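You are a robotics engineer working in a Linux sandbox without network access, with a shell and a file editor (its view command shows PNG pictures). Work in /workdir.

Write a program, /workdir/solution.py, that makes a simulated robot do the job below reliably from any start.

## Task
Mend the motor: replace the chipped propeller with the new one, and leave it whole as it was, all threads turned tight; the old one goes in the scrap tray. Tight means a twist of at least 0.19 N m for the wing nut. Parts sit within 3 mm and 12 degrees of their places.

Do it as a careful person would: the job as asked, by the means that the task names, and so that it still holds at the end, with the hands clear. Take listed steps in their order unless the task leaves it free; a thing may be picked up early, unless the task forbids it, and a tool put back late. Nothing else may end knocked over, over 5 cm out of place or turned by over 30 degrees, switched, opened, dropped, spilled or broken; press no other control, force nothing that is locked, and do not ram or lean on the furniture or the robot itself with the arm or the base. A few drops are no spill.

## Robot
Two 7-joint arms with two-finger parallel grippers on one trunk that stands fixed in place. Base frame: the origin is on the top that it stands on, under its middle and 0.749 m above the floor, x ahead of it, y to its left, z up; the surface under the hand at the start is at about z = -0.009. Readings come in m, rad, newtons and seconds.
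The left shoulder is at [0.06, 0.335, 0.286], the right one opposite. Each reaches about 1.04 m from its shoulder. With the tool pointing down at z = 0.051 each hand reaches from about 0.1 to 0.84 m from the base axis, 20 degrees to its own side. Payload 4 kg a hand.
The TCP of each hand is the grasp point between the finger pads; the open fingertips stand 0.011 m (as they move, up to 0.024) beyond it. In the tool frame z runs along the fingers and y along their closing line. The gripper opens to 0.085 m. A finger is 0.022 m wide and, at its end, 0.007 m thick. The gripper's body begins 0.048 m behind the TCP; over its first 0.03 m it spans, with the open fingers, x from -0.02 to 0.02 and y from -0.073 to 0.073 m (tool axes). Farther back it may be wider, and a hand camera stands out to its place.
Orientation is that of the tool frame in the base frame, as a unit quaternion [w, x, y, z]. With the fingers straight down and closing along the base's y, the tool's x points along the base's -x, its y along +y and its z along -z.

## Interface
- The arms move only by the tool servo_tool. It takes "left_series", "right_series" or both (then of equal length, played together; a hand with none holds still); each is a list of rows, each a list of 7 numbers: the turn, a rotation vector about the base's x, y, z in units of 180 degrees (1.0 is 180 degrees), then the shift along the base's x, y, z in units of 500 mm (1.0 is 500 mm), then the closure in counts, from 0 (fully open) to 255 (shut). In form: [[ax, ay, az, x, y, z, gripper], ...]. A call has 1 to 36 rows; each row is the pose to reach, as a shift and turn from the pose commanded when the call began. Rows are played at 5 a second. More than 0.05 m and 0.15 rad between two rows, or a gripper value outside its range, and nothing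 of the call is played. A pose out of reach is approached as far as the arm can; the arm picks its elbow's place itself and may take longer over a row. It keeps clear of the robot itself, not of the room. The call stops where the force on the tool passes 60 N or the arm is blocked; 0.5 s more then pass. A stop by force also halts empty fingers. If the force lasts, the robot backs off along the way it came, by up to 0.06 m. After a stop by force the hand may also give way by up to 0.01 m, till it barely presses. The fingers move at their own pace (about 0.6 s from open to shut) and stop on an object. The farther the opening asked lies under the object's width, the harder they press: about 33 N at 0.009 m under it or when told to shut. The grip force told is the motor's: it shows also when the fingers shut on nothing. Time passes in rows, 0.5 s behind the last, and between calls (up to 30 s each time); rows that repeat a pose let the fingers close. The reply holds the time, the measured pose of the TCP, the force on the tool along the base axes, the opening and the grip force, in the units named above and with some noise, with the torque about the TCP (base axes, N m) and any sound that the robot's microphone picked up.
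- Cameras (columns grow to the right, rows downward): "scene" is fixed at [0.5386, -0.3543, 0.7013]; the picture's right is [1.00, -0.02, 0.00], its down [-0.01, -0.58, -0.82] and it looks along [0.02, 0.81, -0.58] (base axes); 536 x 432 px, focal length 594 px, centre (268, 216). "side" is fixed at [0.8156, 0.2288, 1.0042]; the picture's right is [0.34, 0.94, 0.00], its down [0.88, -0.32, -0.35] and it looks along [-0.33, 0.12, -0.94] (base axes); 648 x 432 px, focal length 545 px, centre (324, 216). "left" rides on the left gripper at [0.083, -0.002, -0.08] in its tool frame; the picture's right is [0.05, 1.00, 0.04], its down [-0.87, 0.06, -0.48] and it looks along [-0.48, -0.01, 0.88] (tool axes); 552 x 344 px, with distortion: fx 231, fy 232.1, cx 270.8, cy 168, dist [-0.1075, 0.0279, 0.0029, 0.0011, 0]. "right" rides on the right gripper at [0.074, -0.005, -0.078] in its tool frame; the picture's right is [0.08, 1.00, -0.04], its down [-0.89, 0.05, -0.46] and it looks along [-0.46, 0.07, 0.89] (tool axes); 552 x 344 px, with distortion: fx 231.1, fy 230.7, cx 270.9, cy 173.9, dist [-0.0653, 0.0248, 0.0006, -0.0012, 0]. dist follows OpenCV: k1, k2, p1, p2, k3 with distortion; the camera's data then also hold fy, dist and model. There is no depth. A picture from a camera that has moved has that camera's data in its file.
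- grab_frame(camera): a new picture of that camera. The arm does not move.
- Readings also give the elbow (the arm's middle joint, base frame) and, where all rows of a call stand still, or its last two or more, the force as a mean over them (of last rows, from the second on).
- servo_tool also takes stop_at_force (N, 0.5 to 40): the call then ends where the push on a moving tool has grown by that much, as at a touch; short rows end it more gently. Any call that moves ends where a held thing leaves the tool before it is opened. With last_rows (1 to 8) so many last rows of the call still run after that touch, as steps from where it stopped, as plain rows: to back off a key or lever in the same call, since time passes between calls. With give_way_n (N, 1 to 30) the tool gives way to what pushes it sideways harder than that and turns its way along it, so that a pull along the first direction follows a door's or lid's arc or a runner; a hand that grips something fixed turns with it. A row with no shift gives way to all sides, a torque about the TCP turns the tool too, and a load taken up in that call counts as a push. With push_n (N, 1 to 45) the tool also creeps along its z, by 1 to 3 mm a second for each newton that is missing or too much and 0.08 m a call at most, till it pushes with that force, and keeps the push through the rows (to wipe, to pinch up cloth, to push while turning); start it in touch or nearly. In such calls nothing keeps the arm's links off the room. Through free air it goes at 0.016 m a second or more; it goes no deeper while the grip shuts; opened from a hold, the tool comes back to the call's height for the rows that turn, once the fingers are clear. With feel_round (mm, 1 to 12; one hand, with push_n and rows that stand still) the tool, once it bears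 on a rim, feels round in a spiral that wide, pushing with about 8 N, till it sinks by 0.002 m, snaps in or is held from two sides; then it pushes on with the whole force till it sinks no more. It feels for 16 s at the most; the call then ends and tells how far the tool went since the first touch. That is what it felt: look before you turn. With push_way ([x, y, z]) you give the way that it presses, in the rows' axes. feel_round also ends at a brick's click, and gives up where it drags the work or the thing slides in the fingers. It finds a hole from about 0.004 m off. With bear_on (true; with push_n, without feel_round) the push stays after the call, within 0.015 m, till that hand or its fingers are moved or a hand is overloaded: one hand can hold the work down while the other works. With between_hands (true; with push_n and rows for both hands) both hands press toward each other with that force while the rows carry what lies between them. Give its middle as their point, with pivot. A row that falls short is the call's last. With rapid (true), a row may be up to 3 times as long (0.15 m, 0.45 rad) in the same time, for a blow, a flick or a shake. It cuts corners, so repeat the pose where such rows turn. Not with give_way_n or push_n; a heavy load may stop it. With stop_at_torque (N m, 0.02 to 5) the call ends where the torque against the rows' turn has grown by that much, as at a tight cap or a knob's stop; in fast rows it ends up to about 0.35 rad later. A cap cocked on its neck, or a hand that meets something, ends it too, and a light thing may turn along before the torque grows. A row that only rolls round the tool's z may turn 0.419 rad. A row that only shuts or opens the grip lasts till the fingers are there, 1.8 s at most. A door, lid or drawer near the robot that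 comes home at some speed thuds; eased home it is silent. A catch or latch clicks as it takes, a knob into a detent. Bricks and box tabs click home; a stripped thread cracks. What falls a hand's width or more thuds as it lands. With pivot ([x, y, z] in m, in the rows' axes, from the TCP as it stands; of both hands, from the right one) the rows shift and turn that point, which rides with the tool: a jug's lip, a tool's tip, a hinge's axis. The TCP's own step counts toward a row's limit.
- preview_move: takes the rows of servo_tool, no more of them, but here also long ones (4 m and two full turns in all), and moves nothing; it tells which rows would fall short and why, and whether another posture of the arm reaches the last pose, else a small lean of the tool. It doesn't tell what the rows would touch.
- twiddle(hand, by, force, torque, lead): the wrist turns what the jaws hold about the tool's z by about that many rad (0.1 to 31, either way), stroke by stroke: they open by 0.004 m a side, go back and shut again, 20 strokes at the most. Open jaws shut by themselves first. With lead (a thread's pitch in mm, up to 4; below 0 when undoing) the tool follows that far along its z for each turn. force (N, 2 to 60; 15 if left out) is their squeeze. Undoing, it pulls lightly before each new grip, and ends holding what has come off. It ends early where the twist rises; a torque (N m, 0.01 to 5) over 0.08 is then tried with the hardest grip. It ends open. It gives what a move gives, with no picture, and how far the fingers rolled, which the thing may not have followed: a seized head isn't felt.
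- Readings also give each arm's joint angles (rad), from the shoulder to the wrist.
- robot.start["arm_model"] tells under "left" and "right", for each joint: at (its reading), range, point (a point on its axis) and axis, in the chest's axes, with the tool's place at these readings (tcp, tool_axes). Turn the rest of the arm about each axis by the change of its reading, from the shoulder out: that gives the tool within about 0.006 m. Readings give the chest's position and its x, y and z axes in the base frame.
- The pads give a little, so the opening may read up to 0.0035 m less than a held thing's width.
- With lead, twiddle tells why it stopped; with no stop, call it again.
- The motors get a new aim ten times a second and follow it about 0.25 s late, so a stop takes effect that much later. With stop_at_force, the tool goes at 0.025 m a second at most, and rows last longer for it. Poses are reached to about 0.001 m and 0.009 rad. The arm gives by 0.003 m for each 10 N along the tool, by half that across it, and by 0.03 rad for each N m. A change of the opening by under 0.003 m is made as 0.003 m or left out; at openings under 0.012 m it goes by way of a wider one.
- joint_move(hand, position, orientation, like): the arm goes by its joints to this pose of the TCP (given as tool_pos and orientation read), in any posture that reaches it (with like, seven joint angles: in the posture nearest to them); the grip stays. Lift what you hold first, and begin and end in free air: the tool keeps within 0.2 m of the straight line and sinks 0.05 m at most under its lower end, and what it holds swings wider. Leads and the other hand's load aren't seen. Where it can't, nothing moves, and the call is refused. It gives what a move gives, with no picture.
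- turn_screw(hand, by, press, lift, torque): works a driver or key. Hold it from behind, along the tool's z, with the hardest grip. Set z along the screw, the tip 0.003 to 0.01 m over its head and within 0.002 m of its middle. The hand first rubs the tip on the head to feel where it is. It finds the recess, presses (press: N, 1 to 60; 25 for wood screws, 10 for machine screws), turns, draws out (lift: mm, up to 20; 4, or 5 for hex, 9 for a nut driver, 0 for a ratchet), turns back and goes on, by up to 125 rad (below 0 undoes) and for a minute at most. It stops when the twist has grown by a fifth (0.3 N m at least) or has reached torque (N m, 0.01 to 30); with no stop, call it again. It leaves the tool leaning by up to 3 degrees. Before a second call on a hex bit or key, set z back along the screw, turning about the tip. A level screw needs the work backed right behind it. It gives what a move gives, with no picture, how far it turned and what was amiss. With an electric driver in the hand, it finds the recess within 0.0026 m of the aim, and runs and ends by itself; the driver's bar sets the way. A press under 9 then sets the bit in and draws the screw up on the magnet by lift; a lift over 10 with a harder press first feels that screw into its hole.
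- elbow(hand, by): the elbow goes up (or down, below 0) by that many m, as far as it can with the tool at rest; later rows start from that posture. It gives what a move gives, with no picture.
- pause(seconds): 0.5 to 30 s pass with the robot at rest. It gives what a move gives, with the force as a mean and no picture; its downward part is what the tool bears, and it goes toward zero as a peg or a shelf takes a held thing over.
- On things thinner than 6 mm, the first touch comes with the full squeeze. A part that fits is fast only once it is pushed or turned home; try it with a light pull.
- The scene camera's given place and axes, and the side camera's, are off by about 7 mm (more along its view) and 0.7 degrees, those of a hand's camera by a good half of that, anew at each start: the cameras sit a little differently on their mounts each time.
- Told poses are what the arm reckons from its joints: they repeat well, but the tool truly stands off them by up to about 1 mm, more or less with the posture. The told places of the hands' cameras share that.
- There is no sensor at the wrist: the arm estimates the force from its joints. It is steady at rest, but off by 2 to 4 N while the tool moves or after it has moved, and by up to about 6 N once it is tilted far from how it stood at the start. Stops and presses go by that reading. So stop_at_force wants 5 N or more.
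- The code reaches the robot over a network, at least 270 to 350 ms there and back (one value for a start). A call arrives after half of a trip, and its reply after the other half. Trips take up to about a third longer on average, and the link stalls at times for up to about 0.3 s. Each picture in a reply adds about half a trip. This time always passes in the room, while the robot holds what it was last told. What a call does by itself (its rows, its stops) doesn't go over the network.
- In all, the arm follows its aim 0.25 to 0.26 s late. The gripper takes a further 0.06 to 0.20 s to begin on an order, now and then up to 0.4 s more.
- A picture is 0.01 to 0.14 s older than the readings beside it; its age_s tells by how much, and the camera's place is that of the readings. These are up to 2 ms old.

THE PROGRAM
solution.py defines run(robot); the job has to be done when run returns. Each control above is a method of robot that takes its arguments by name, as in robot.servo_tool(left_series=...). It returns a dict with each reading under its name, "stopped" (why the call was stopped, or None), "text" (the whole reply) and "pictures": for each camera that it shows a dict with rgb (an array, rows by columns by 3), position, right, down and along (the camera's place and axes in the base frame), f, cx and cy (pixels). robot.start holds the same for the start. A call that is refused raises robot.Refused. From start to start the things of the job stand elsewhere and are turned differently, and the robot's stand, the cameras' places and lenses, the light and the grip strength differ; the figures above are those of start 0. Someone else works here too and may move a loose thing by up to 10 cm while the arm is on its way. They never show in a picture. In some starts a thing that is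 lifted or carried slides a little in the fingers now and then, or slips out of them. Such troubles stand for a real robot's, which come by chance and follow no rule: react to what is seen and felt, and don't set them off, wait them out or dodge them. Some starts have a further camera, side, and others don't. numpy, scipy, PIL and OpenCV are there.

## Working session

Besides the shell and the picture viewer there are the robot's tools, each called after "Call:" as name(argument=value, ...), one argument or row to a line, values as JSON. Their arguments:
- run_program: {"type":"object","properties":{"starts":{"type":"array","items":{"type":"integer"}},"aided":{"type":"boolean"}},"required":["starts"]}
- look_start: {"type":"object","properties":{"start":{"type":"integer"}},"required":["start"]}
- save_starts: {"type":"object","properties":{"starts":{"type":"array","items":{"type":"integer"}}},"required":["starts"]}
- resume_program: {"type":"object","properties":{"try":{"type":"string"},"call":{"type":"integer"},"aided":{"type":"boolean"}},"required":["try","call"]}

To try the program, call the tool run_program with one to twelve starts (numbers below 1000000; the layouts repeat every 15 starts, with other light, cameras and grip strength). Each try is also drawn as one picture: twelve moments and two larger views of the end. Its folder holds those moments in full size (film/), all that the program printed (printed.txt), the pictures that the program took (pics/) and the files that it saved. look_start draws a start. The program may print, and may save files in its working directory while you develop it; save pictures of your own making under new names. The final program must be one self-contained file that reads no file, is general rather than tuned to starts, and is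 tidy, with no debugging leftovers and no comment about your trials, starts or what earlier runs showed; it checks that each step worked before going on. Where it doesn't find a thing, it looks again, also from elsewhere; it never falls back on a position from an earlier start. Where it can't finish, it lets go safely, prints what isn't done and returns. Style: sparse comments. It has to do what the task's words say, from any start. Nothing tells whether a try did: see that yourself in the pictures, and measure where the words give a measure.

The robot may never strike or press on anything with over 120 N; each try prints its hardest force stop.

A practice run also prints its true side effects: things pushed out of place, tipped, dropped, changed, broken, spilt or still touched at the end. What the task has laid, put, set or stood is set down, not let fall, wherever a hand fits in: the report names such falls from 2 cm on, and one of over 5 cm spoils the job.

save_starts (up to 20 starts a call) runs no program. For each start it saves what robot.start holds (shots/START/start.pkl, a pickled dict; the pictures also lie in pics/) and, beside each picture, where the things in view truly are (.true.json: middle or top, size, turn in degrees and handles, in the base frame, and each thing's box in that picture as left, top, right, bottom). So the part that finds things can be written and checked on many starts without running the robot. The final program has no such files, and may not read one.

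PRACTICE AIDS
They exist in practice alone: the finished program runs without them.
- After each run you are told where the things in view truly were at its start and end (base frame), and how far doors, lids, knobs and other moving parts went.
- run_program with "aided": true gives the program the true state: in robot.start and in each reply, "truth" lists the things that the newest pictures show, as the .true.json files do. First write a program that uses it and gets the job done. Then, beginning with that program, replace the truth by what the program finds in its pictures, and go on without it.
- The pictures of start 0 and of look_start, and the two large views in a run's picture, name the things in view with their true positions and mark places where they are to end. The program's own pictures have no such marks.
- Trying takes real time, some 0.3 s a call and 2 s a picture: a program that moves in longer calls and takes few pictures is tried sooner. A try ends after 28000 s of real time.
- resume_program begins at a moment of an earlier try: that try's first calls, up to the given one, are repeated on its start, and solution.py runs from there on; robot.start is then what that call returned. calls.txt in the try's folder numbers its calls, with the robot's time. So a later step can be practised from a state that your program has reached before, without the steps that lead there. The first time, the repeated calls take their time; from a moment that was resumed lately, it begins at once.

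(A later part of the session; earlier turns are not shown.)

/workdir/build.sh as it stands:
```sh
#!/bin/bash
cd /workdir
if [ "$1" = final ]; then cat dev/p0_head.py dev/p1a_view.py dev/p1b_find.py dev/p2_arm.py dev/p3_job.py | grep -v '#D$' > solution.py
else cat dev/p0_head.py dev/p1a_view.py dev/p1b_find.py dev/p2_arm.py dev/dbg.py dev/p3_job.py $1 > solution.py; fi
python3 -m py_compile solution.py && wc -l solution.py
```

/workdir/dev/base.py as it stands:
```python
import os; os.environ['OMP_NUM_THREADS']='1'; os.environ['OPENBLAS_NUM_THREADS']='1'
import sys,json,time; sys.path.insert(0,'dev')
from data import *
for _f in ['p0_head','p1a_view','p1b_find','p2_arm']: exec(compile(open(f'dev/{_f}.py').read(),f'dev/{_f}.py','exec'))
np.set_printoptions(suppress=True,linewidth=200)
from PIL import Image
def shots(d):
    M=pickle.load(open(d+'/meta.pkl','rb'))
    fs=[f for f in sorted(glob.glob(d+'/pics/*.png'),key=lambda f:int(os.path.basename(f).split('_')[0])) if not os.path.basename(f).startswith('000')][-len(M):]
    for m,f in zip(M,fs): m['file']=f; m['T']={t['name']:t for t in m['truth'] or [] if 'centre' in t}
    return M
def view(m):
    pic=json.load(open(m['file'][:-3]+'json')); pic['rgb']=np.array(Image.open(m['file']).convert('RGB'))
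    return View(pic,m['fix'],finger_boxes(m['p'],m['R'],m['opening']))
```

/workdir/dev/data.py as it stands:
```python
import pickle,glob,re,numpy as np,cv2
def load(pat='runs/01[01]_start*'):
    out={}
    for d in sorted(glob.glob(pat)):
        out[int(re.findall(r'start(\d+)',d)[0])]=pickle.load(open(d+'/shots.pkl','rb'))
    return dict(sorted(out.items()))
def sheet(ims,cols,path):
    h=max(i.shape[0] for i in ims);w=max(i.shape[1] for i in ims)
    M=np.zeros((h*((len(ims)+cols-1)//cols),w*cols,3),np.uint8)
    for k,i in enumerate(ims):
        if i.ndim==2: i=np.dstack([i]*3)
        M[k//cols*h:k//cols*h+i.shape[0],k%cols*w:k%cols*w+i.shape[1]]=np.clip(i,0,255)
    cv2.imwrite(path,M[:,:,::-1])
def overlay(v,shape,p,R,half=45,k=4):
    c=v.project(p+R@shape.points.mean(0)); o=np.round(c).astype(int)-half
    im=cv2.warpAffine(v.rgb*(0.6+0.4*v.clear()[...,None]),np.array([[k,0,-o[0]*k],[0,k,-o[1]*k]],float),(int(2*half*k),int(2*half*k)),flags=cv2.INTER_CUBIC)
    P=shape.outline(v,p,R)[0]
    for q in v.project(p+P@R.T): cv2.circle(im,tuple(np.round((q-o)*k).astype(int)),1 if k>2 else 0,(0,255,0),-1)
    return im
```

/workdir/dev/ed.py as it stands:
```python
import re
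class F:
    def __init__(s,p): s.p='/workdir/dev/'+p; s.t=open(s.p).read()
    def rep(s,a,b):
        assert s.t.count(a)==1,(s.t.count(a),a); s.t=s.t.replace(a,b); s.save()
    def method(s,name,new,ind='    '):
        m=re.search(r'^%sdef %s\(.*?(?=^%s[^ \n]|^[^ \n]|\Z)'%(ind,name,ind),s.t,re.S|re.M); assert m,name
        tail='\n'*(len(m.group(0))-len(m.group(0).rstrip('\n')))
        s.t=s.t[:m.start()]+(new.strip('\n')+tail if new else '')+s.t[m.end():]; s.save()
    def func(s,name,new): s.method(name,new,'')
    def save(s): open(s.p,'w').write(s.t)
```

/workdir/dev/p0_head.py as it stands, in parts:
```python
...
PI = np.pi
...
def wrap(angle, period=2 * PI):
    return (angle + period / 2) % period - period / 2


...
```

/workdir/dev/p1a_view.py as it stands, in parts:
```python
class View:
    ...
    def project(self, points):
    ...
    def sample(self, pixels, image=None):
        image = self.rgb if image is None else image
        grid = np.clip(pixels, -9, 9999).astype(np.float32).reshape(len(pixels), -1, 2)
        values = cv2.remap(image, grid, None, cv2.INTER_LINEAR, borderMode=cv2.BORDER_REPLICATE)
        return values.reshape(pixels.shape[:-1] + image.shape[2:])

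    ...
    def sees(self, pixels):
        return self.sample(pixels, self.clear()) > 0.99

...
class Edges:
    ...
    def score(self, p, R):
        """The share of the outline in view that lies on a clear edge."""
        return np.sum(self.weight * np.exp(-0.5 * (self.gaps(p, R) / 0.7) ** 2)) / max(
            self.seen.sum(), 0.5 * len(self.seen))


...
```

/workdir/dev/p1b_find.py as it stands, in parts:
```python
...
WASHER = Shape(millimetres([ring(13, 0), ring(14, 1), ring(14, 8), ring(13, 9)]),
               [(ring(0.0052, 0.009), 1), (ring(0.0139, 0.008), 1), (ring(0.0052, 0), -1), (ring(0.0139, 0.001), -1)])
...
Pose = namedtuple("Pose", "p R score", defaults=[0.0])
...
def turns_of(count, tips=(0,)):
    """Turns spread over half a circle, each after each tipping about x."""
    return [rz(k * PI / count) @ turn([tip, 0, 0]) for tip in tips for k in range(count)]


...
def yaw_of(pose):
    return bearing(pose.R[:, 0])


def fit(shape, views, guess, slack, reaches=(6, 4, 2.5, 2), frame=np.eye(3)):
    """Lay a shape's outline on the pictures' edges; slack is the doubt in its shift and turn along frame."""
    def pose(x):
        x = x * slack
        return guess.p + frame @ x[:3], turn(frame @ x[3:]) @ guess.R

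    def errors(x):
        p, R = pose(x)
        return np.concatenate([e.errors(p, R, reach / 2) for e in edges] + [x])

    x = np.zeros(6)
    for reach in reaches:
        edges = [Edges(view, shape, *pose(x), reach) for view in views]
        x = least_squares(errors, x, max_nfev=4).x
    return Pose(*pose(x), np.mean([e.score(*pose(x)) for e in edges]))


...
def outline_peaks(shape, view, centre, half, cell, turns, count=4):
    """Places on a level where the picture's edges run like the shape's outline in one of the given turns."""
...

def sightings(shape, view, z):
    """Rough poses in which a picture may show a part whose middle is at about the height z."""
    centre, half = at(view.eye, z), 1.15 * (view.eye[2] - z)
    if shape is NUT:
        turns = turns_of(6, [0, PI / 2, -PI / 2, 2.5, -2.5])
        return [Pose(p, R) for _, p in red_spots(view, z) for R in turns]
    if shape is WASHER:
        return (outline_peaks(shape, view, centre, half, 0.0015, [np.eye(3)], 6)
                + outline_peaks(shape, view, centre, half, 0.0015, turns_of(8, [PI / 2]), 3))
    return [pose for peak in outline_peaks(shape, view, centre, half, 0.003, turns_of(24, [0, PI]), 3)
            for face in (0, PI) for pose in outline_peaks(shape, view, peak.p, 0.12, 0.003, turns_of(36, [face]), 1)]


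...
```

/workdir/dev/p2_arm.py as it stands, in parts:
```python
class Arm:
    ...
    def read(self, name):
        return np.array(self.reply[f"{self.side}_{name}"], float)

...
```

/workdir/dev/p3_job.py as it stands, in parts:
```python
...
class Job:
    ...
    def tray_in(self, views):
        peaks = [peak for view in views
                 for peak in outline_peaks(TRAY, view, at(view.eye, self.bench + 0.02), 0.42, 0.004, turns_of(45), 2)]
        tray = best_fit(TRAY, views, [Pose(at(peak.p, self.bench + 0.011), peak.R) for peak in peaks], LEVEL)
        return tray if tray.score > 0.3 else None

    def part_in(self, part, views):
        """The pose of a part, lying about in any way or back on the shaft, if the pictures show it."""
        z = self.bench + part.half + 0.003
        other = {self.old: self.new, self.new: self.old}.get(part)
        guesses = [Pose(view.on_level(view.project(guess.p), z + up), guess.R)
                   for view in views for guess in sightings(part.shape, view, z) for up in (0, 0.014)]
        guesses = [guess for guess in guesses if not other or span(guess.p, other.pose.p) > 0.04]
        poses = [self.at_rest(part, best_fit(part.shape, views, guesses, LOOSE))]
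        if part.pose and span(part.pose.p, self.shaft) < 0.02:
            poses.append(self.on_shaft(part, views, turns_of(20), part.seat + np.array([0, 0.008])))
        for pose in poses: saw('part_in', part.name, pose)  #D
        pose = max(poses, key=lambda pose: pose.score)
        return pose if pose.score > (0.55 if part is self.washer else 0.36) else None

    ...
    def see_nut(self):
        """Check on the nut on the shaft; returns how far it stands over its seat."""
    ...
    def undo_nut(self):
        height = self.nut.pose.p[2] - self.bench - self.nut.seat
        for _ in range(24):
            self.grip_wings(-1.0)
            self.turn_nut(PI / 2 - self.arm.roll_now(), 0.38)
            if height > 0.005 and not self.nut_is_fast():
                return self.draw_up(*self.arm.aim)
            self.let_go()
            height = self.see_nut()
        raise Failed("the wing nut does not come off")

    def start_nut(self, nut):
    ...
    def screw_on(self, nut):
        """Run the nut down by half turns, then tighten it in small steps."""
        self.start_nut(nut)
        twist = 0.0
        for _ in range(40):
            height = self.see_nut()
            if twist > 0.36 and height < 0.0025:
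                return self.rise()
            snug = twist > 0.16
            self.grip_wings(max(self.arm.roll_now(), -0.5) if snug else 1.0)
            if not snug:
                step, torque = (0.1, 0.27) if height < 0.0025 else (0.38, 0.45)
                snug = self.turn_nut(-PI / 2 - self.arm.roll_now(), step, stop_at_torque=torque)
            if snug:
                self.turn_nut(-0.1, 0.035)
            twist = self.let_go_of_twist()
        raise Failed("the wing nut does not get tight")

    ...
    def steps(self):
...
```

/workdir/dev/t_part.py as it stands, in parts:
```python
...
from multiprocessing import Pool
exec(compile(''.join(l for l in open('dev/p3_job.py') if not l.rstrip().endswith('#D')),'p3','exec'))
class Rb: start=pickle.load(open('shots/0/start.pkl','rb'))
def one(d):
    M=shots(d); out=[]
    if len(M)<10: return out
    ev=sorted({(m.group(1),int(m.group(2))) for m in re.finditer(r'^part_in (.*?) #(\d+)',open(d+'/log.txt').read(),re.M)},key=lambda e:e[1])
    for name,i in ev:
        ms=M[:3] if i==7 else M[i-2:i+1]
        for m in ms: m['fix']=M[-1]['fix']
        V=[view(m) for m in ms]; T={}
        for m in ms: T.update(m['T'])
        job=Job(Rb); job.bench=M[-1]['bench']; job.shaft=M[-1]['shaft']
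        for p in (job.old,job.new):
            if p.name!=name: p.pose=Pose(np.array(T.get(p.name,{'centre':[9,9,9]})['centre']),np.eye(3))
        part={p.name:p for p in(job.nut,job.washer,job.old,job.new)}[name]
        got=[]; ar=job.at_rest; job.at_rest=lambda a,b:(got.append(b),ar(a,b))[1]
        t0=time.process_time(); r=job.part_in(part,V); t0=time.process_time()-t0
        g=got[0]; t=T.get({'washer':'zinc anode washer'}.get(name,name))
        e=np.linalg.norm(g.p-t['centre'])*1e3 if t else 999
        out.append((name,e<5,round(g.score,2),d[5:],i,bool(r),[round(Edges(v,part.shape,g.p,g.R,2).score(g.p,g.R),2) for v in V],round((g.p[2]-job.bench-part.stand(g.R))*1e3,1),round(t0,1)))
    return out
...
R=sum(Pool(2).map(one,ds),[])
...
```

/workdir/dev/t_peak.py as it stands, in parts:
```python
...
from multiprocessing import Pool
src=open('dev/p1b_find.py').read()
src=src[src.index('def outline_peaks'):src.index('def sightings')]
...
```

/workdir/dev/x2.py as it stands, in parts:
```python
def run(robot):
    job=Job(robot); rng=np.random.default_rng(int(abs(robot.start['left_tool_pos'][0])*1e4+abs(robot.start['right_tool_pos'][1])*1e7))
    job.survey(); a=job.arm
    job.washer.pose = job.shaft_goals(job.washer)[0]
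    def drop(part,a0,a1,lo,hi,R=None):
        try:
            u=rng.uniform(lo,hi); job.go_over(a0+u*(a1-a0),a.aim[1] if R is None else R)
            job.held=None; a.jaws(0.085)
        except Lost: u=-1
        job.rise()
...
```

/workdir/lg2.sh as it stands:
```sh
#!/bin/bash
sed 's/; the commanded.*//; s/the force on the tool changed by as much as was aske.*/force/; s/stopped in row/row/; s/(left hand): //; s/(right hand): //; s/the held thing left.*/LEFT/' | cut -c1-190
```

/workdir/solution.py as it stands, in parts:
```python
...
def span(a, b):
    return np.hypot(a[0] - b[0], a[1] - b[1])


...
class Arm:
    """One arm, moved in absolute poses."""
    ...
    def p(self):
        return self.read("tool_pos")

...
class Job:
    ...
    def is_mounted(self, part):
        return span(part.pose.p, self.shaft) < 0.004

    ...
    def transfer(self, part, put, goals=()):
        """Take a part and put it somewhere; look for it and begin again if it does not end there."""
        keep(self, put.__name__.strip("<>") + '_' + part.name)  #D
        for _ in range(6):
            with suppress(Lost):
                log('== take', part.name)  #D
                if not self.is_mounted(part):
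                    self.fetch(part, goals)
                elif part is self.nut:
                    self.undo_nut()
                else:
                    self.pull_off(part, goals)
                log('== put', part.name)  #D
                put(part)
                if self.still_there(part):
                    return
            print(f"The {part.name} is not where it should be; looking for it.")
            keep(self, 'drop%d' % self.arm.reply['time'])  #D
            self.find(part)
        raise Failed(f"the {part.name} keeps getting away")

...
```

View /workdir/v/m.png

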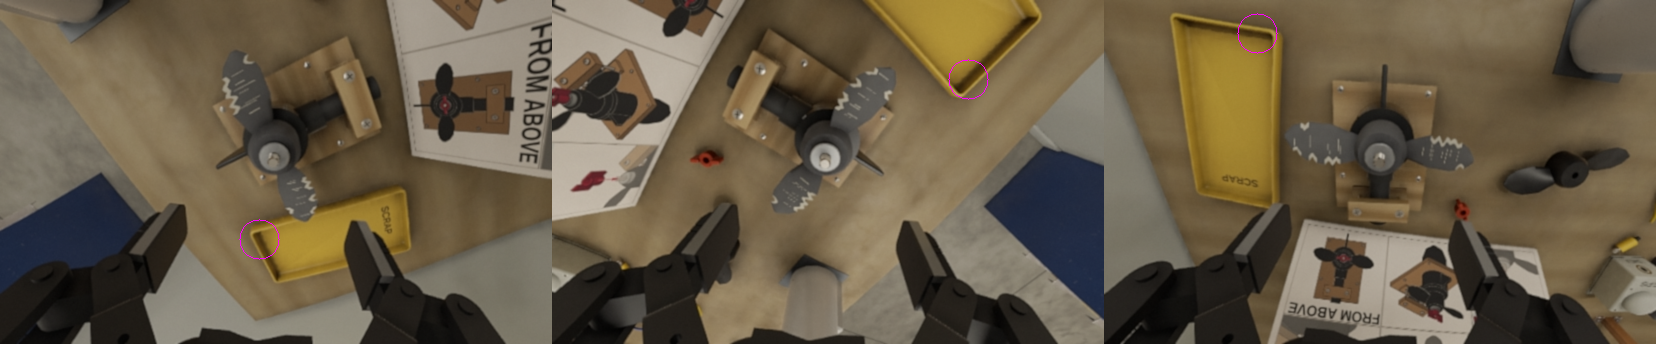

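```bash
cd /workdir; python3 - <<'E'
exec(open('dev/base.py').read())
S=[]
for d in sorted(glob.glob('runs/01[6789]_*')+glob.glob('runs/02[37]_*')):
    if '023_start111' in d: continue
    M=shots(d); s=[]
    for m in M[9:]:
        t=m['T'].get('zinc anode washer')
        if t and t['centre'][2]<0.02 and m['p'][2]>0.1:
            v=view(m); px=v.project(t['centre']+0.75*WASHER.points)
            if v.sees(px).all():
                c=np.median(v.sample(px),0); s.append(np.ptp(c)/(c.max()+12))
    if s: S.append((round(float(np.median(s)),2),round(float(max(s)),2),d[5:]))
print(sorted(S)[::-1][:10]); print(sorted(S)[len(S)//2])
E
```

```text
[(0.24, 0.36, '017_start17'), (0.16, 0.16, '016_start4'), (0.14, 0.16, '018_start43'), (0.14, 0.15, '019_start43'), (0.13, 0.14, '027_start29'), (0.13, 0.14, '027_start114'), (0.12, 0.14, '017_start19'), (0.11, 0.16, '017_start20'), (0.1, 0.12, '027_start191'), (0.09, 0.13, '023_start109')]
(0.06, 0.09, '016_start7')
```

```bash
cd /workdir/dev; cat > _e.py <<'E'
from ed import F
f=F('p1b_find.py')
f.rep('''    return Pose(*pose(x), np.mean([e.score(*pose(x)) for e in edges]))
''','''    showing = max(sum(min(1, 2 * e.seen.mean()) for e in edges), np.ceil(0.6 * len(views)))
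    return Pose(*pose(x), sum(e.score(*pose(x)) for e in edges) / showing)
''')
f.rep('''        return (outline_peaks(shape, view, centre, half, 0.0015, [np.eye(3)], 6)
                + outline_peaks(shape, view, centre, half, 0.0015, turns_of(8, [PI / 2]), 3))
''','''        return [pose for turns, count in (([np.eye(3)], 6), (turns_of(8, [PI / 2]), 6))
                for pose in outline_peaks(shape, view, centre, half, 0.0015, turns, count)
                if is_grey(shape, view, pose)]
''')
f.rep('''def sightings(''','''def is_grey(shape, view, pose):
    colour = np.median(view.sample(view.project(pose.p + 0.75 * shape.points @ pose.R.T)), 0)
    return np.ptp(colour) < 0.42 * (colour.max() + 12)


def sightings(''')
f=F('p3_job.py')
f.rep('(0.55 if part is self.washer else 0.36)','(0.58 if part is self.washer else 0.45)')
f.rep('tray.score > 0.3 else','tray.score > 0.35 else')
f.rep('''then tighten it in small steps."""''','''then tighten it in small steps until it stays behind the fingers."""''')
f.rep('''            height = self.see_nut()
            if twist > 0.36 and height < 0.0025:
''','''            turned_to = yaw_of(nut.pose)
            height = self.see_nut()
            if twist > 0.33 and wrap(yaw_of(nut.pose) - turned_to, PI) > 0.04 and height < 0.0025:
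''')
E
python3 _e.py; cd ..; sed -i 's/^        g=got\[0\]; t=T/        if i==7:\n            tr=job.tray_in(V); out.append(("tray",span(tr.p,T["scrap tray"]["centre"])<0.006,round(tr.score,2),d[5:],i,True,[span(tr.p,T["scrap tray"]["centre"])]))\n        g=got[0]; t=T/' dev/t_part.py; time python3 dev/t_part.py
```

```text
washer True 6
     0.76 019_start43 57 True [0.71 0.68 0.66] -1.9 0.9
     0.8 019_start43 31 True [0.7  0.69 0.71] -1.4 1.0
     0.8 027_start29 40 True [0.68 0.65 0.69] -2.4 1.1
     0.81 019_start43 36 True [0.63 0.69 0.67] -0.1 1.0
     0.82 018_start38 24 True [0.65 0.62 0.63] -0.8 1.1
washer False 1
     0.49 027_start111 21 False [0.71 0.56 0.16] 15.2 1.5
new propeller True 53
     0.42 019_start26 16 False [0.   0.   0.83] -0.8 3.1
     0.63 023_start104 19 True [0.31 0.7  0.62] -1.3 3.2
     0.67 023_start104 10 True [0.77 0.58 0.  ] -1.7 2.8
     0.68 023_start104 16 True [0.69 0.67 0.  ] -1.6 3.2
     0.69 023_start104 13 True [0.   0.64 0.74] -0.9 3.2
new propeller False 2
     0.71 027_start111 7 True [0.75 0.66 0.  ] -4.9 3.4
     0.26 018_start44 16 False [0.27 0.29 0.21] -1.2 3.0
chipped propeller True 0
chipped propeller False 1
     0.28 019_start40 28 False [0.   0.37 0.19] 5.2 2.5
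tray True 38
     0.52 027_start111 7 True [0.00391321]
     0.53 027_start114 7 True [0.00368257]
     0.54 019_start11 7 True [0.00393874]
     0.55 018_start35 7 True [0.0021815]
     0.56 023_start101 7 True [0.00418209]
tray False 0
wing nut True 7
     0.64 018_start11 38 True [0.66 0.65 0.62] -0.8 3.7
     0.66 018_start11 32 True [0.64 0.67 0.66] -0.5 3.7
     0.71 018_start11 26 True [0.65 0.78 0.68] 0.3 4.0
     0.74 018_start43 22 True [0.72 0.72 0.77] -1.2 5.5
     0.76 019_start43 22 True [0.71 0.78 0.79] -0.7 2.6
wing nut False 0
real	1m59.865s
user	3m55.456s
sys	0m1.326s
```

```bash
cd /workdir; for f in runs/0[12]*/log.txt; do if grep -q DROPPED $f; then echo "# $f"; grep -E "^== |DROPPED|^   go|^   closed" $f | awk '/^==/{w=$0} /closed/{c=$0; n=0} /^   go/{n++; g=$0} /DROPPED/{match(c,/t=[0-9.]* p \[[^]]*\]/); a=substr(c,RSTART,RLENGTH); match($0,/t=[0-9.]* p \[[^]]*\]/); print "  ",w,"|",a,"->",substr($0,RSTART,RLENGTH),"moves",n}'; fi; done
```

```text
# runs/016_start1/log.txt
   == put new propeller | t=261.1 p [0.2878 0.1585 0.0203] -> t=263.4 p [0.2876 0.1593 0.1638] moves 1
# runs/016_start12/log.txt
   == take chipped propeller | t=209.6 p [0.4302 0.416  0.0931] -> t=212.8 p [0.4302 0.4158 0.1563] moves 1
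# runs/016_start4/log.txt
   == put new propeller | t=278.1 p [0.4783 0.1549 0.0212] -> t=281.0 p [0.4783 0.1551 0.1754] moves 1
# runs/016_start7/log.txt
   == put new propeller | t=283.0 p [0.4917 0.1885 0.0236] -> t=287.2 p [0.4812 0.2717 0.1777] moves 2
# runs/017_start13/log.txt
    | t=368.8 p [0.2871 0.2215 0.0193] -> t=370.6 p [0.2873 0.2217 0.1125] moves 1
# runs/017_start26/log.txt
    | t=417.5 p [ 0.1583 -0.1223  0.0277] -> t=419.2 p [ 0.159  -0.1222  0.1092] moves 1
# runs/018_start12/log.txt
   == put wing nut | t=152.9 p [0.4295 0.4164 0.1436] -> t=164.8 p [0.5001 0.2721 0.1768] moves 4
# runs/018_start38/log.txt
   == put washer | t=192.4 p [0.4988 0.4155 0.1218] -> t=206.4 p [0.549  0.2705 0.0241] moves 5
# runs/018_start40/log.txt
   == put washer | t=231.2 p [0.4832 0.4143 0.1203] -> t=239.3 p [0.6233 0.3499 0.1174] moves 3
# runs/018_start43/log.txt
   == put wing nut | t=200.1 p [0.512  0.3748 0.1413] -> t=211.0 p [0.5579 0.282  0.1733] moves 4
# runs/019_start40/log.txt
   == take chipped propeller | t=264.4 p [0.4845 0.4149 0.0887] -> t=267.2 p [0.4847 0.4153 0.1407] moves 1
# runs/019_start43/log.txt
   == put wing nut | t=207.0 p [0.5119 0.3741 0.1411] -> t=217.4 p [0.589  0.2425 0.1743] moves 3
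   == put washer | t=288.8 p [0.5128 0.3743 0.1218] -> t=294.1 p [0.6278 0.3203 0.1731] moves 2
# runs/027_start111/log.txt
   == take washer | t=197.1 p [ 0.2078 -0.6011  0.1296] -> t=198.8 p [ 0.2084 -0.6012  0.1544] moves 1
# runs/027_start29/log.txt
   == put washer | t=334.5 p [0.6135 0.257  0.0197] -> t=336.1 p [0.614  0.2575 0.109 ] moves 1
```

```bash
cd /workdir; cat > dev/x5.py <<'E'
_run=run
def run(robot):
    rng=np.random.default_rng(int(abs(robot.start['left_tool_pos'][0]*1e4+robot.start['right_tool_pos'][2]*1e7)))
    S=dict(left=None,job=None)
    play=Arm.play; transfer=Job.transfer
    def my_transfer(self,part,*a):
        S['job']=self; S['left']=rng.uniform(0.05,0.25) if self.is_mounted(part) else rng.uniform(0.12,0.16+span(part.pose.p,self.shaft)*0.9)
        return transfer(self,part,*a)
    def my_play(self,poses,**o):
        job=S['job']
        if job and job.held and S['left'] is not None and self is job.arm and not (job.held is job.nut and span(self.p,job.shaft)<0.01 and poses[-1][0][2]<job.bench+0.16):
            last=self.aim[0]
            for k,row in enumerate(poses):
                S['left']-=np.linalg.norm(row[0]-last); last=row[0]
                if S['left']<0:
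                    S['left']=None
                    play(self,poses[:k+1],**o); play(self,[(*self.aim,job.held.width+0.004)]); play(self,[(*self.aim,0)])
                    print('FORCED',job.held.name,'%.0f s, %.0f mm from shaft, %.0f up'%(self.reply['time'],1e3*span(self.p,job.shaft),1e3*(self.p[2]-job.bench)))
                    return None
        return play(self,poses,**o)
    Arm.play=my_play; Job.transfer=my_transfer
    _run(robot)
E
./build.sh dev/x5.py; sed -i 's/print(f"The {part.name} is not where/log(f"The {part.name} is not where/' solution.py
```

```text
1356 solution.py
```

Call:
run_program(
  starts=[115,116,117,118,119,120],
  aided=true,
)

```text
start 115: the program ran to its end; ended at 681 s after 292 calls; force stops 0; side effects: tp old was dropped, not set down; picture: runs/029_start115/film.png
truly, at the start (base frame, m): new propeller middle [0.252, 0.343, 0.007], turned -7.0 degrees; zinc anode washer middle [0.484, 0.414, 0.099], turned 49.0 degrees; wing nut middle [0.484, 0.414, 0.114], turned 49.0 degrees; chipped propeller middle [0.484, 0.414, 0.077], turned 49.0 degrees; scrap tray top [0.604, 0.547, -0.006], turned 43.0 degrees; leaflet middle [0.36, 0.69, 0.123], turned 52.0 degrees; scrap tray middle [0.604, 0.547, 0.001], turned 43.0 degrees
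truly, at the end (base frame, m): new propeller middle [0.252, 0.343, 0.007], turned -7.0 degrees; zinc anode washer middle [0.574, 0.279, -0.005], turned 19.0 degrees; wing nut middle [0.483, 0.254, 0.001], turned -90.0 degrees; chipped propeller middle [0.544, 0.482, 0.007], turned -40.0 degrees; scrap tray top [0.592, 0.559, -0.006], turned 57.0 degrees; scrap tray middle [0.592, 0.559, 0.001], turned 57.0 degrees; leaflet middle [0.36, 0.69, 0.123], turned 52.0 degrees
FORCED wing nut 224 s, 38 mm from shaft, 182 up
FORCED washer 344 s, 162 mm from shaft, 141 up
FORCED chipped propeller 421 s, 89 mm from shaft, 181 up
Stopped: the chipped propeller could not be picked up. Not done: scrap the chipped propeller, fit the new propeller, fit the washer, screw the wing nut tight, check the scrap tray.

start 116: the program ran to its end; ended at 502 s after 186 calls; force stops 0; side effects: none; picture: runs/029_start116/film.png
truly, at the start (base frame, m): new propeller middle [0.158, -0.123, 0.015], turned 176.0 degrees; zinc anode washer middle [0.23, -0.372, 0.107], turned -84.0 degrees; wing nut middle [0.23, -0.372, 0.122], turned -84.0 degrees; chipped propeller middle [0.23, -0.372, 0.085], turned -84.0 degrees; scrap tray top [0.275, -0.565, 0.002], turned -93.0 degrees; leaflet middle [0.516, -0.246, 0.131], turned -80.0 degrees; yellow plug middle [0.367, 0.099, 0.006], turned -104.0 degrees; scrap tray middle [0.275, -0.565, 0.009], turned -93.0 degrees
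truly, at the end (base frame, m): new propeller middle [0.158, -0.123, 0.015], turned 176.0 degrees; zinc anode washer middle [0.23, -0.372, 0.107], turned -84.0 degrees; wing nut middle [0.294, -0.278, 0.009], turned -53.0 degrees; chipped propeller middle [0.23, -0.372, 0.085], turned -84.0 degrees; scrap tray top [0.275, -0.565, 0.002], turned -93.0 degrees; leaflet middle [0.516, -0.246, 0.131], turned -80.0 degrees; scrap tray middle [0.275, -0.565, 0.009], turned -93.0 degrees
FORCED wing nut 250 s, 113 mm from shaft, 181 up
Stopped: the wing nut could not be picked up. Not done: take off the wing nut, take off the washer, scrap the chipped propeller, fit the new propeller, fit the washer, screw the wing nut tight, check the scrap tray.

start 117: the program ran to its end; ended at 906 s after 415 calls; force stops 0; side effects: tp anode on the floor; picture: runs/029_start117/film.png
truly, at the start (base frame, m): new propeller middle [0.289, 0.248, 0.011], turned -62.0 degrees; zinc anode washer middle [0.429, 0.416, 0.103], turned 51.0 degrees; wing nut middle [0.429, 0.416, 0.12], turned -42.0 degrees; chipped propeller middle [0.429, 0.416, 0.081], turned 51.0 degrees; scrap tray top [0.548, 0.584, -0.003], turned 38.0 degrees; scrap tray middle [0.548, 0.584, 0.005], turned 38.0 degrees; leaflet middle [0.175, 0.644, 0.127], turned 49.0 degrees
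truly, at the end (base frame, m): new propeller middle [0.429, 0.416, 0.081], turned 51.0 degrees; zinc anode washer middle [1.209, 0.052, -0.741], turned -84.0 degrees; wing nut middle [0.45, 0.256, 0.005], turned 90.0 degrees; chipped propeller middle [0.549, 0.584, 0.015], turned -52.0 degrees; scrap tray top [0.548, 0.585, -0.003], turned 38.0 degrees; leaflet middle [0.175, 0.644, 0.127], turned 49.0 degrees
FORCED wing nut 174 s, 50 mm from shaft, 182 up
FORCED washer 282 s, 27 mm from shaft, 181 up
FORCED chipped propeller 417 s, 95 mm from shaft, 183 up
FORCED new propeller 498 s, 72 mm from shaft, 182 up
FORCED washer 580 s, 70 mm from shaft, 182 up
Stopped: the washer could not be picked up. Not done: fit the washer, screw the wing nut tight, check the scrap tray.

start 118: the program ran to its end; ended at 379 s after 175 calls; force stops 0; side effects: none; picture: runs/029_start118/film.png
truly, at the start (base frame, m): new propeller middle [0.35, 0.271, 0.008], turned -32.0 degrees; zinc anode washer middle [0.512, 0.374, 0.1], turned 45.0 degrees; wing nut middle [0.512, 0.374, 0.115], turned 45.0 degrees; chipped propeller middle [0.512, 0.374, 0.078], turned 45.0 degrees; scrap tray top [0.64, 0.497, -0.005], turned 52.0 degrees; leaflet middle [0.309, 0.563, 0.124], turned 50.0 degrees; scrap tray middle [0.64, 0.497, 0.002], turned 52.0 degrees
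truly, at the end (base frame, m): new propeller middle [0.332, 0.268, 0.008], turned -37.0 degrees; zinc anode washer middle [0.584, 0.298, -0.004], turned 53.0 degrees; wing nut middle [0.512, 0.214, 0.002], turned -90.0 degrees; chipped propeller middle [0.512, 0.374, 0.078], turned 45.0 degrees; scrap tray top [0.64, 0.497, -0.005], turned 52.0 degrees; scrap tray middle [0.64, 0.497, 0.002], turned 52.0 degrees; leaflet middle [0.309, 0.563, 0.124], turned 50.0 degrees
FORCED wing nut 222 s, 147 mm from shaft, 181 up
FORCED washer 374 s, 89 mm from shaft, 67 up
Stopped: the arm was stopped: stopped in row 7 (left hand): the arm was blocked (hand on something outside); the commanded pose is now the measured one. Not done: take off the washer, scrap the chipped propeller, fit the new propeller, fit the washer, screw the wing nut tight, check the scrap tray.

start 119: the program ran to its end; ended at 584 s after 278 calls; force stops 0; side effects: none; picture: runs/029_start119/film.png
truly, at the start (base frame, m): new propeller middle [0.305, 0.239, 0.01], turned 150.0 degrees; zinc anode washer middle [0.523, 0.398, 0.101], turned 44.0 degrees; wing nut middle [0.523, 0.398, 0.117], turned 44.0 degrees; chipped propeller middle [0.523, 0.398, 0.08], turned 44.0 degrees; scrap tray top [0.664, 0.549, -0.004], turned 52.0 degrees; leaflet middle [0.288, 0.587, 0.125], turned 35.0 degrees; scrap tray middle [0.664, 0.549, 0.004], turned 52.0 degrees; yellow plug middle [0.059, 0.207, 0.001], turned 65.0 degrees
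truly, at the end (base frame, m): new propeller middle [0.305, 0.239, 0.01], turned 150.0 degrees; zinc anode washer middle [0.524, 0.399, 0.101], turned 44.0 degrees; wing nut middle [0.533, 0.267, 0.003], turned -85.0 degrees; chipped propeller middle [0.524, 0.398, 0.08], turned 44.0 degrees; scrap tray top [0.664, 0.549, -0.004], turned 52.0 degrees; scrap tray middle [0.664, 0.549, 0.004], turned 52.0 degrees
FORCED wing nut 220 s, 49 mm from shaft, 181 up
Stopped: the wing nut could not be picked up. Not done: take off the wing nut, take off the washer, scrap the chipped propeller, fit the new propeller, fit the washer, screw the wing nut tight, check the scrap tray.

start 120: the program ran to its end; ended at 874 s after 408 calls; force stops 0; side effects: none; picture: runs/029_start120/film.png
truly, at the start (base frame, m): new propeller middle [0.381, 0.322, 0.008], turned -70.0 degrees; zinc anode washer middle [0.505, 0.412, 0.099], turned 46.0 degrees; wing nut middle [0.505, 0.412, 0.114], turned 46.0 degrees; chipped propeller middle [0.505, 0.412, 0.078], turned 46.0 degrees; scrap tray top [0.649, 0.559, -0.006], turned 54.0 degrees; leaflet middle [0.399, 0.677, 0.123], turned 47.0 degrees; scrap tray middle [0.649, 0.559, 0.002], turned 54.0 degrees
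truly, at the end (base frame, m): new propeller middle [0.504, 0.411, 0.078], turned 46.0 degrees; zinc anode washer middle [0.505, 0.412, 0.099], turned 78.0 degrees; wing nut middle [0.505, 0.412, 0.114], turned -123.0 degrees; chipped propeller middle [0.646, 0.558, 0.012], turned -36.0 degrees; scrap tray top [0.651, 0.561, -0.006], turned 54.0 degrees; scrap tray middle [0.651, 0.561, 0.002], turned 54.0 degrees; leaflet middle [0.399, 0.677, 0.123], turned 47.0 degrees
FORCED wing nut 228 s, 149 mm from shaft, 182 up
FORCED washer 304 s, 162 mm from shaft, 182 up
FORCED chipped propeller 380 s, 93 mm from shaft, 182 up
FORCED new propeller 461 s, 154 mm from shaft, 175 up
FORCED washer 550 s, 170 mm from shaft, 175 up
FORCED wing nut 628 s, 162 mm from shaft, 159 up
The propeller is replaced and the wing nut is tight.
```

```bash
cd /workdir; for s in 116 119; do echo "#### $s"; sed -n '/DROPPED/,$p' runs/029_start$s/log.txt | ./lg2.sh | sed 's/err \[[^]]*\] //' | head -24; done; echo "### 118"; tail -12 runs/029_start118/log.txt | ./lg2.sh
```

```text
#### 116
   DROPPED t=250.4 p [ 0.2929 -0.2795  0.1797] yaw -134.5 roll 0.58 lean [-0.7  0.2] F [-0.6 -0.7 -0.8] Mz -0.02 open 0.0  
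The wing nut is not where it should be; looking for it.
STATE drop250 t=250.4 [ 0.072  0.033 -0.126  2.3   -0.01   0.813  0.604]
part_in wing nut #22 [ 0.2944 -0.2793  0.0092] yaw 127.4 tilt 0.0 score 0.64 ERR [ 0.4 -1.3  0.2] yaw 0.4 tilt 0
== take wing nut
   go t=280.3 p [ 0.2991 -0.2756  0.1801] yaw -142.7 roll 0.43 lean [ 0.1 -2.9] F [ 0.4 -0.4 -0.8] Mz 0.04 open 0.0684  
again wing nut #23 [ 0.2941 -0.279   0.0092] yaw 127.7 tilt 0.0 score 0.71 ERR [ 0.1 -1.   0.2] yaw 0.7 tilt 0
   go t=283.4 p [ 0.2963 -0.2767  0.0807] yaw -142.2 roll 0.44 lean [-0.1 -3.1] F [ 0.3 -0.4  0.5] Mz 0.04 open 0.0684  
again wing nut #24 [ 0.2942 -0.2788  0.0092] yaw 127.3 tilt 0.0 score 0.77 ERR [ 0.2 -0.8  0.2] yaw 0.3 tilt 0
   go t=287.4 p [ 0.2941 -0.278   0.0326] yaw -142.7 roll 0.43 lean [-0.1 -3.1] F [-0.2  0.  -0.2] Mz 0.0 open 0.0684 row 11 force
   go t=290.1 p [ 0.2944 -0.2781  0.1807] yaw -142.7 roll 0.43 lean [-0.2 -3. ] F [ 0.9 -0.8 -2.4] Mz -0.09 open 0.0684  
part_in wing nut #27 [ 0.2941 -0.2792  0.0092] yaw 127.2 tilt 0.0 score 0.64 ERR [ 0.1 -1.2  0.2] yaw 0.2 tilt 0
   go t=321.2 p [ 0.299  -0.2749  0.1809] yaw -142.8 roll 0.42 lean [ 0.1 -2.9] F [ 2.4 -0.1  0. ] Mz 0.02 open 0.0684  
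again wing nut #28 [ 0.2942 -0.2789  0.0092] yaw 127.4 tilt 0.0 score 0.71 ERR [ 0.2 -0.9  0.2] yaw 0.4 tilt 0
   go t=324.3 p [ 0.2967 -0.2766  0.0811] yaw -142.9 roll 0.43 lean [ 0.1 -2.9] F [ 1.2 -0.2 -0.1] Mz 0.06 open 0.0684  
again wing nut #29 [ 0.2944 -0.2788  0.0092] yaw 127.6 tilt 0.0 score 0.78 ERR [ 0.4 -0.8  0.2] yaw 0.6 tilt 0
   go t=328.2 p [ 0.2948 -0.2772  0.0319] yaw -142.4 roll 0.44 lean [ 0.1 -2.9] F [0.2 0.4 1. ] Mz -0.02 open 0.0684 row 12 force
   go t=330.9 p [ 0.2948 -0.2775  0.1812] yaw -142.4 roll 0.44 lean [ 0.1 -2.9] F [ 0.6 -0.4 -1.9] Mz -0.03 open 0.0684  
part_in wing nut #32 [ 0.2943 -0.2794  0.0092] yaw 127.1 tilt 0.0 score 0.64 ERR [ 0.3 -1.4  0.2] yaw 0.1 tilt 0
   go t=363.4 p [ 0.2991 -0.2746  0.1801] yaw -143.0 roll 0.42 lean [ 0.3 -2.8] F [ 0.9 -1.  -0.4] Mz 0.06 open 0.0684  
again wing nut #33 [ 0.2943 -0.2789  0.0092] yaw 127.3 tilt 0.0 score 0.69 ERR [ 0.3 -0.9  0.2] yaw 0.3 tilt 0
   go t=366.4 p [ 0.2969 -0.2756  0.0811] yaw -142.4 roll 0.43 lean [ 0.1 -3. ] F [ 1.2  0.3 -0.8] Mz 0.04 open 0.0684  
again wing nut #34 [ 0.2943 -0.2789  0.0092] yaw 127.4 tilt 0.0 score 0.74 ERR [ 0.3 -0.9  0.2] yaw 0.4 tilt 0
   go t=370.5 p [ 0.2941 -0.2773  0.0321] yaw -142.6 roll 0.44 lean [ 0.2 -3. ] F [-0.2 -0.2  1. ] Mz 0.16 open 0.0684 row 12 force
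#### 119
   DROPPED t=220.4 p [0.5242 0.3488 0.1749] yaw -111.8 roll 1.15 lean [-0.1 -0.1] F [-1.6  0.9 -0.7] Mz -0.08 open 0.0  
The wing nut is not where it should be; looking for it.
STATE drop220 t=220.4 [ 0.531  0.627  0.916  1.669 -0.541  1.126 -0.654]
part_in wing nut #22 [0.4978 0.2954 0.0033] yaw 156.4 tilt 89.7 score 0.61 ERR [-0.2 -0.6  0.3] yaw 0.4 tilt 90
== take wing nut
   go t=243.3 p [0.4818 0.2588 0.1752] yaw 66.3 roll -1.82 lean [ -0.1 -18.3] F [ 1.2  0.6 -0.7] Mz 0.09 open 0.0685  
again wing nut #23 [0.4983 0.2967 0.0016] yaw 155.5 tilt 90.8 score 0.81 ERR [ 0.3  0.7 -1.4] yaw -0.5 tilt 90
   go t=246.2 p [0.4899 0.2776 0.0697] yaw 66.0 roll -1.87 lean [ -0.5 -17.5] F [ 0.  -0.6  0.9] Mz 0.09 open 0.0685  
again wing nut #24 [0.4978 0.2965 0.0026] yaw 156.0 tilt 89.8 score 0.80 ERR [-0.2  0.5 -0.4] yaw -0.0 tilt 90
   go t=249.8 p [0.4963 0.2917 0.0182] yaw 65.6 roll -1.91 lean [  1.  -18.2] F [-0.4 -0.3  0.9] Mz 0.01 open 0.0685  
again wing nut #25 [0.4971 0.2955 0.004 ] yaw 156.8 tilt 90.1 score 0.82 ERR [-0.9 -0.5  1. ] yaw 0.8 tilt 90
   closed t=254.8 p [0.496  0.2902 0.027 ] yaw 66.6 roll -1.89 lean [  0.8 -17.6] F [-4.   0.2 14.8] Mz -0.07 open 0.0316  
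   go t=259.2 p [0.4955 0.2902 0.1761] yaw 66.5 roll -1.89 lean [  1.5 -17.9] F [ 0.4 -0.8 -2. ] Mz -0.02 open 0.0663  
part_in wing nut #28 [0.5033 0.294  0.0037] yaw 155.2 tilt 91.5 score 0.67 ERR [ 0.3 -1.   0.7] yaw 0.2 tilt 90
   go t=286.1 p [0.4859 0.2557 0.1758] yaw 65.7 roll -1.82 lean [ -0.3 -19.5] F [ 0.7 -0.4 -0.2] Mz 0.01 open 0.0679  
again wing nut #29 [0.5036 0.2947 0.0025] yaw 154.5 tilt 90.8 score 0.82 ERR [ 0.6 -0.3 -0.5] yaw -0.5 tilt 90
   go t=288.9 p [0.4925 0.2727 0.0701] yaw 64.7 roll -1.88 lean [ -0.1 -20.1] F [ 0.2 -0.8  1.8] Mz -0.02 open 0.0679  
again wing nut #30 [0.5031 0.2944 0.0033] yaw 155.3 tilt 89.7 score 0.84 ERR [ 0.1 -0.6  0.3] yaw 0.3 tilt 90
   go t=292.6 p [0.5007 0.2887 0.0191] yaw 65.1 roll -1.91 lean [  1.  -21.4] F [ 0.5 -0.9  0.7] Mz 0.21 open 0.0679  
again wing nut #31 [0.503  0.2943 0.0038] yaw 156.0 tilt 90.1 score 0.78 ERR [ 0.  -0.7  0.8] yaw 1.0 tilt 90
   closed t=296.2 p [0.5009 0.2886 0.0201] yaw 65.7 roll -1.90 lean [  1.2 -20.9] F [ 1.3 -1.1  0.3] Mz -0.02 open 0.0437  
   go t=298.9 p [0.5006 0.2888 0.1764] yaw 65.8 roll -1.90 lean [  1.2 -20.9] F [ 1.5 -1.  -1.8] Mz 0.07 open 0.0437  
   go t=303.9 p [0.5297 0.2329 0.1754] yaw -176.5 roll 0.27 lean [-20.  -20.5] F [-1.7  0.2  0.1] Mz -0.06 open 0.0437  
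spot [ 0.524  0.238 -0.006] clear 0.07762087348130012 valid 1.0 0.0
### 118
again washer #37 [ 0.5696  0.3086 -0.0043] yaw -13.3 tilt 0.0 score 0.63 ERR [ 0.6  0.6 -0.3] yaw -24.3 tilt 0
   go t=359.4 p [0.5696 0.3089 0.0726] err [-0.   0.3  0.4] yaw 136.9 roll -0.71 lean [ 0.1 -0.2] F [0.4 0.3 0.6] Mz -0.21 open 0.052  
again washer #38 [ 0.5696  0.3086 -0.0043] yaw -12.5 tilt 0.0 score 0.73 ERR [ 0.6  0.6 -0.3] yaw -23.5 tilt 0
   go t=363.4 p [0.5692 0.3085 0.0172] err [-0.4 -0.1 -0. ] yaw 137.4 roll -0.70 lean [-0.3 -0.1] F [0.2 0.3 0.7] Mz -0.23 open 0.052  
again washer #39 [ 0.5695  0.3089 -0.0043] yaw -16.8 tilt 0.0 score 0.62 ERR [ 0.5  0.9 -0.3] yaw -27.8 tilt 0
   closed t=369.3 p [0.5697 0.3095 0.0172] err [ 0.2  0.6 -0. ] yaw 133.3 roll -0.78 lean [0.1 0. ] F [-0.8  0.4  0.4] Mz -0.43 open 0.0272  
== put washer
   go t=373.9 p [0.575  0.3115 0.0583] err [ 5.5  2.6 -3.5] yaw 133.3 roll -0.78 lean [-0.3  0.7] F [10.6  5.3  1.2] Mz -0.28 open 0.006  
   DROPPED t=373.9 p [0.575  0.3115 0.0583] err [ 5.5  2.6 -3.5] yaw 133.3 roll -0.78 lean [-0.3  0.7] F [10.6  5.3  1.2] Mz -0.28 open 0.006  
The washer is not where it should be; looking for it.
STATE drop373 t=373.9 [ 0.136  0.761  0.173  1.604 -0.176  0.78   0.927]
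   go t=376.0 p [0.5755 0.3113 0.0583] err [0. 0. 0.] yaw 132.8 roll -0.79 lean [ 0.7 -1.2] F [ 1.4 -0.2  0.5] Mz -0.21 open 0.006 row 7 the arm was blocked (hand on something outside)
```

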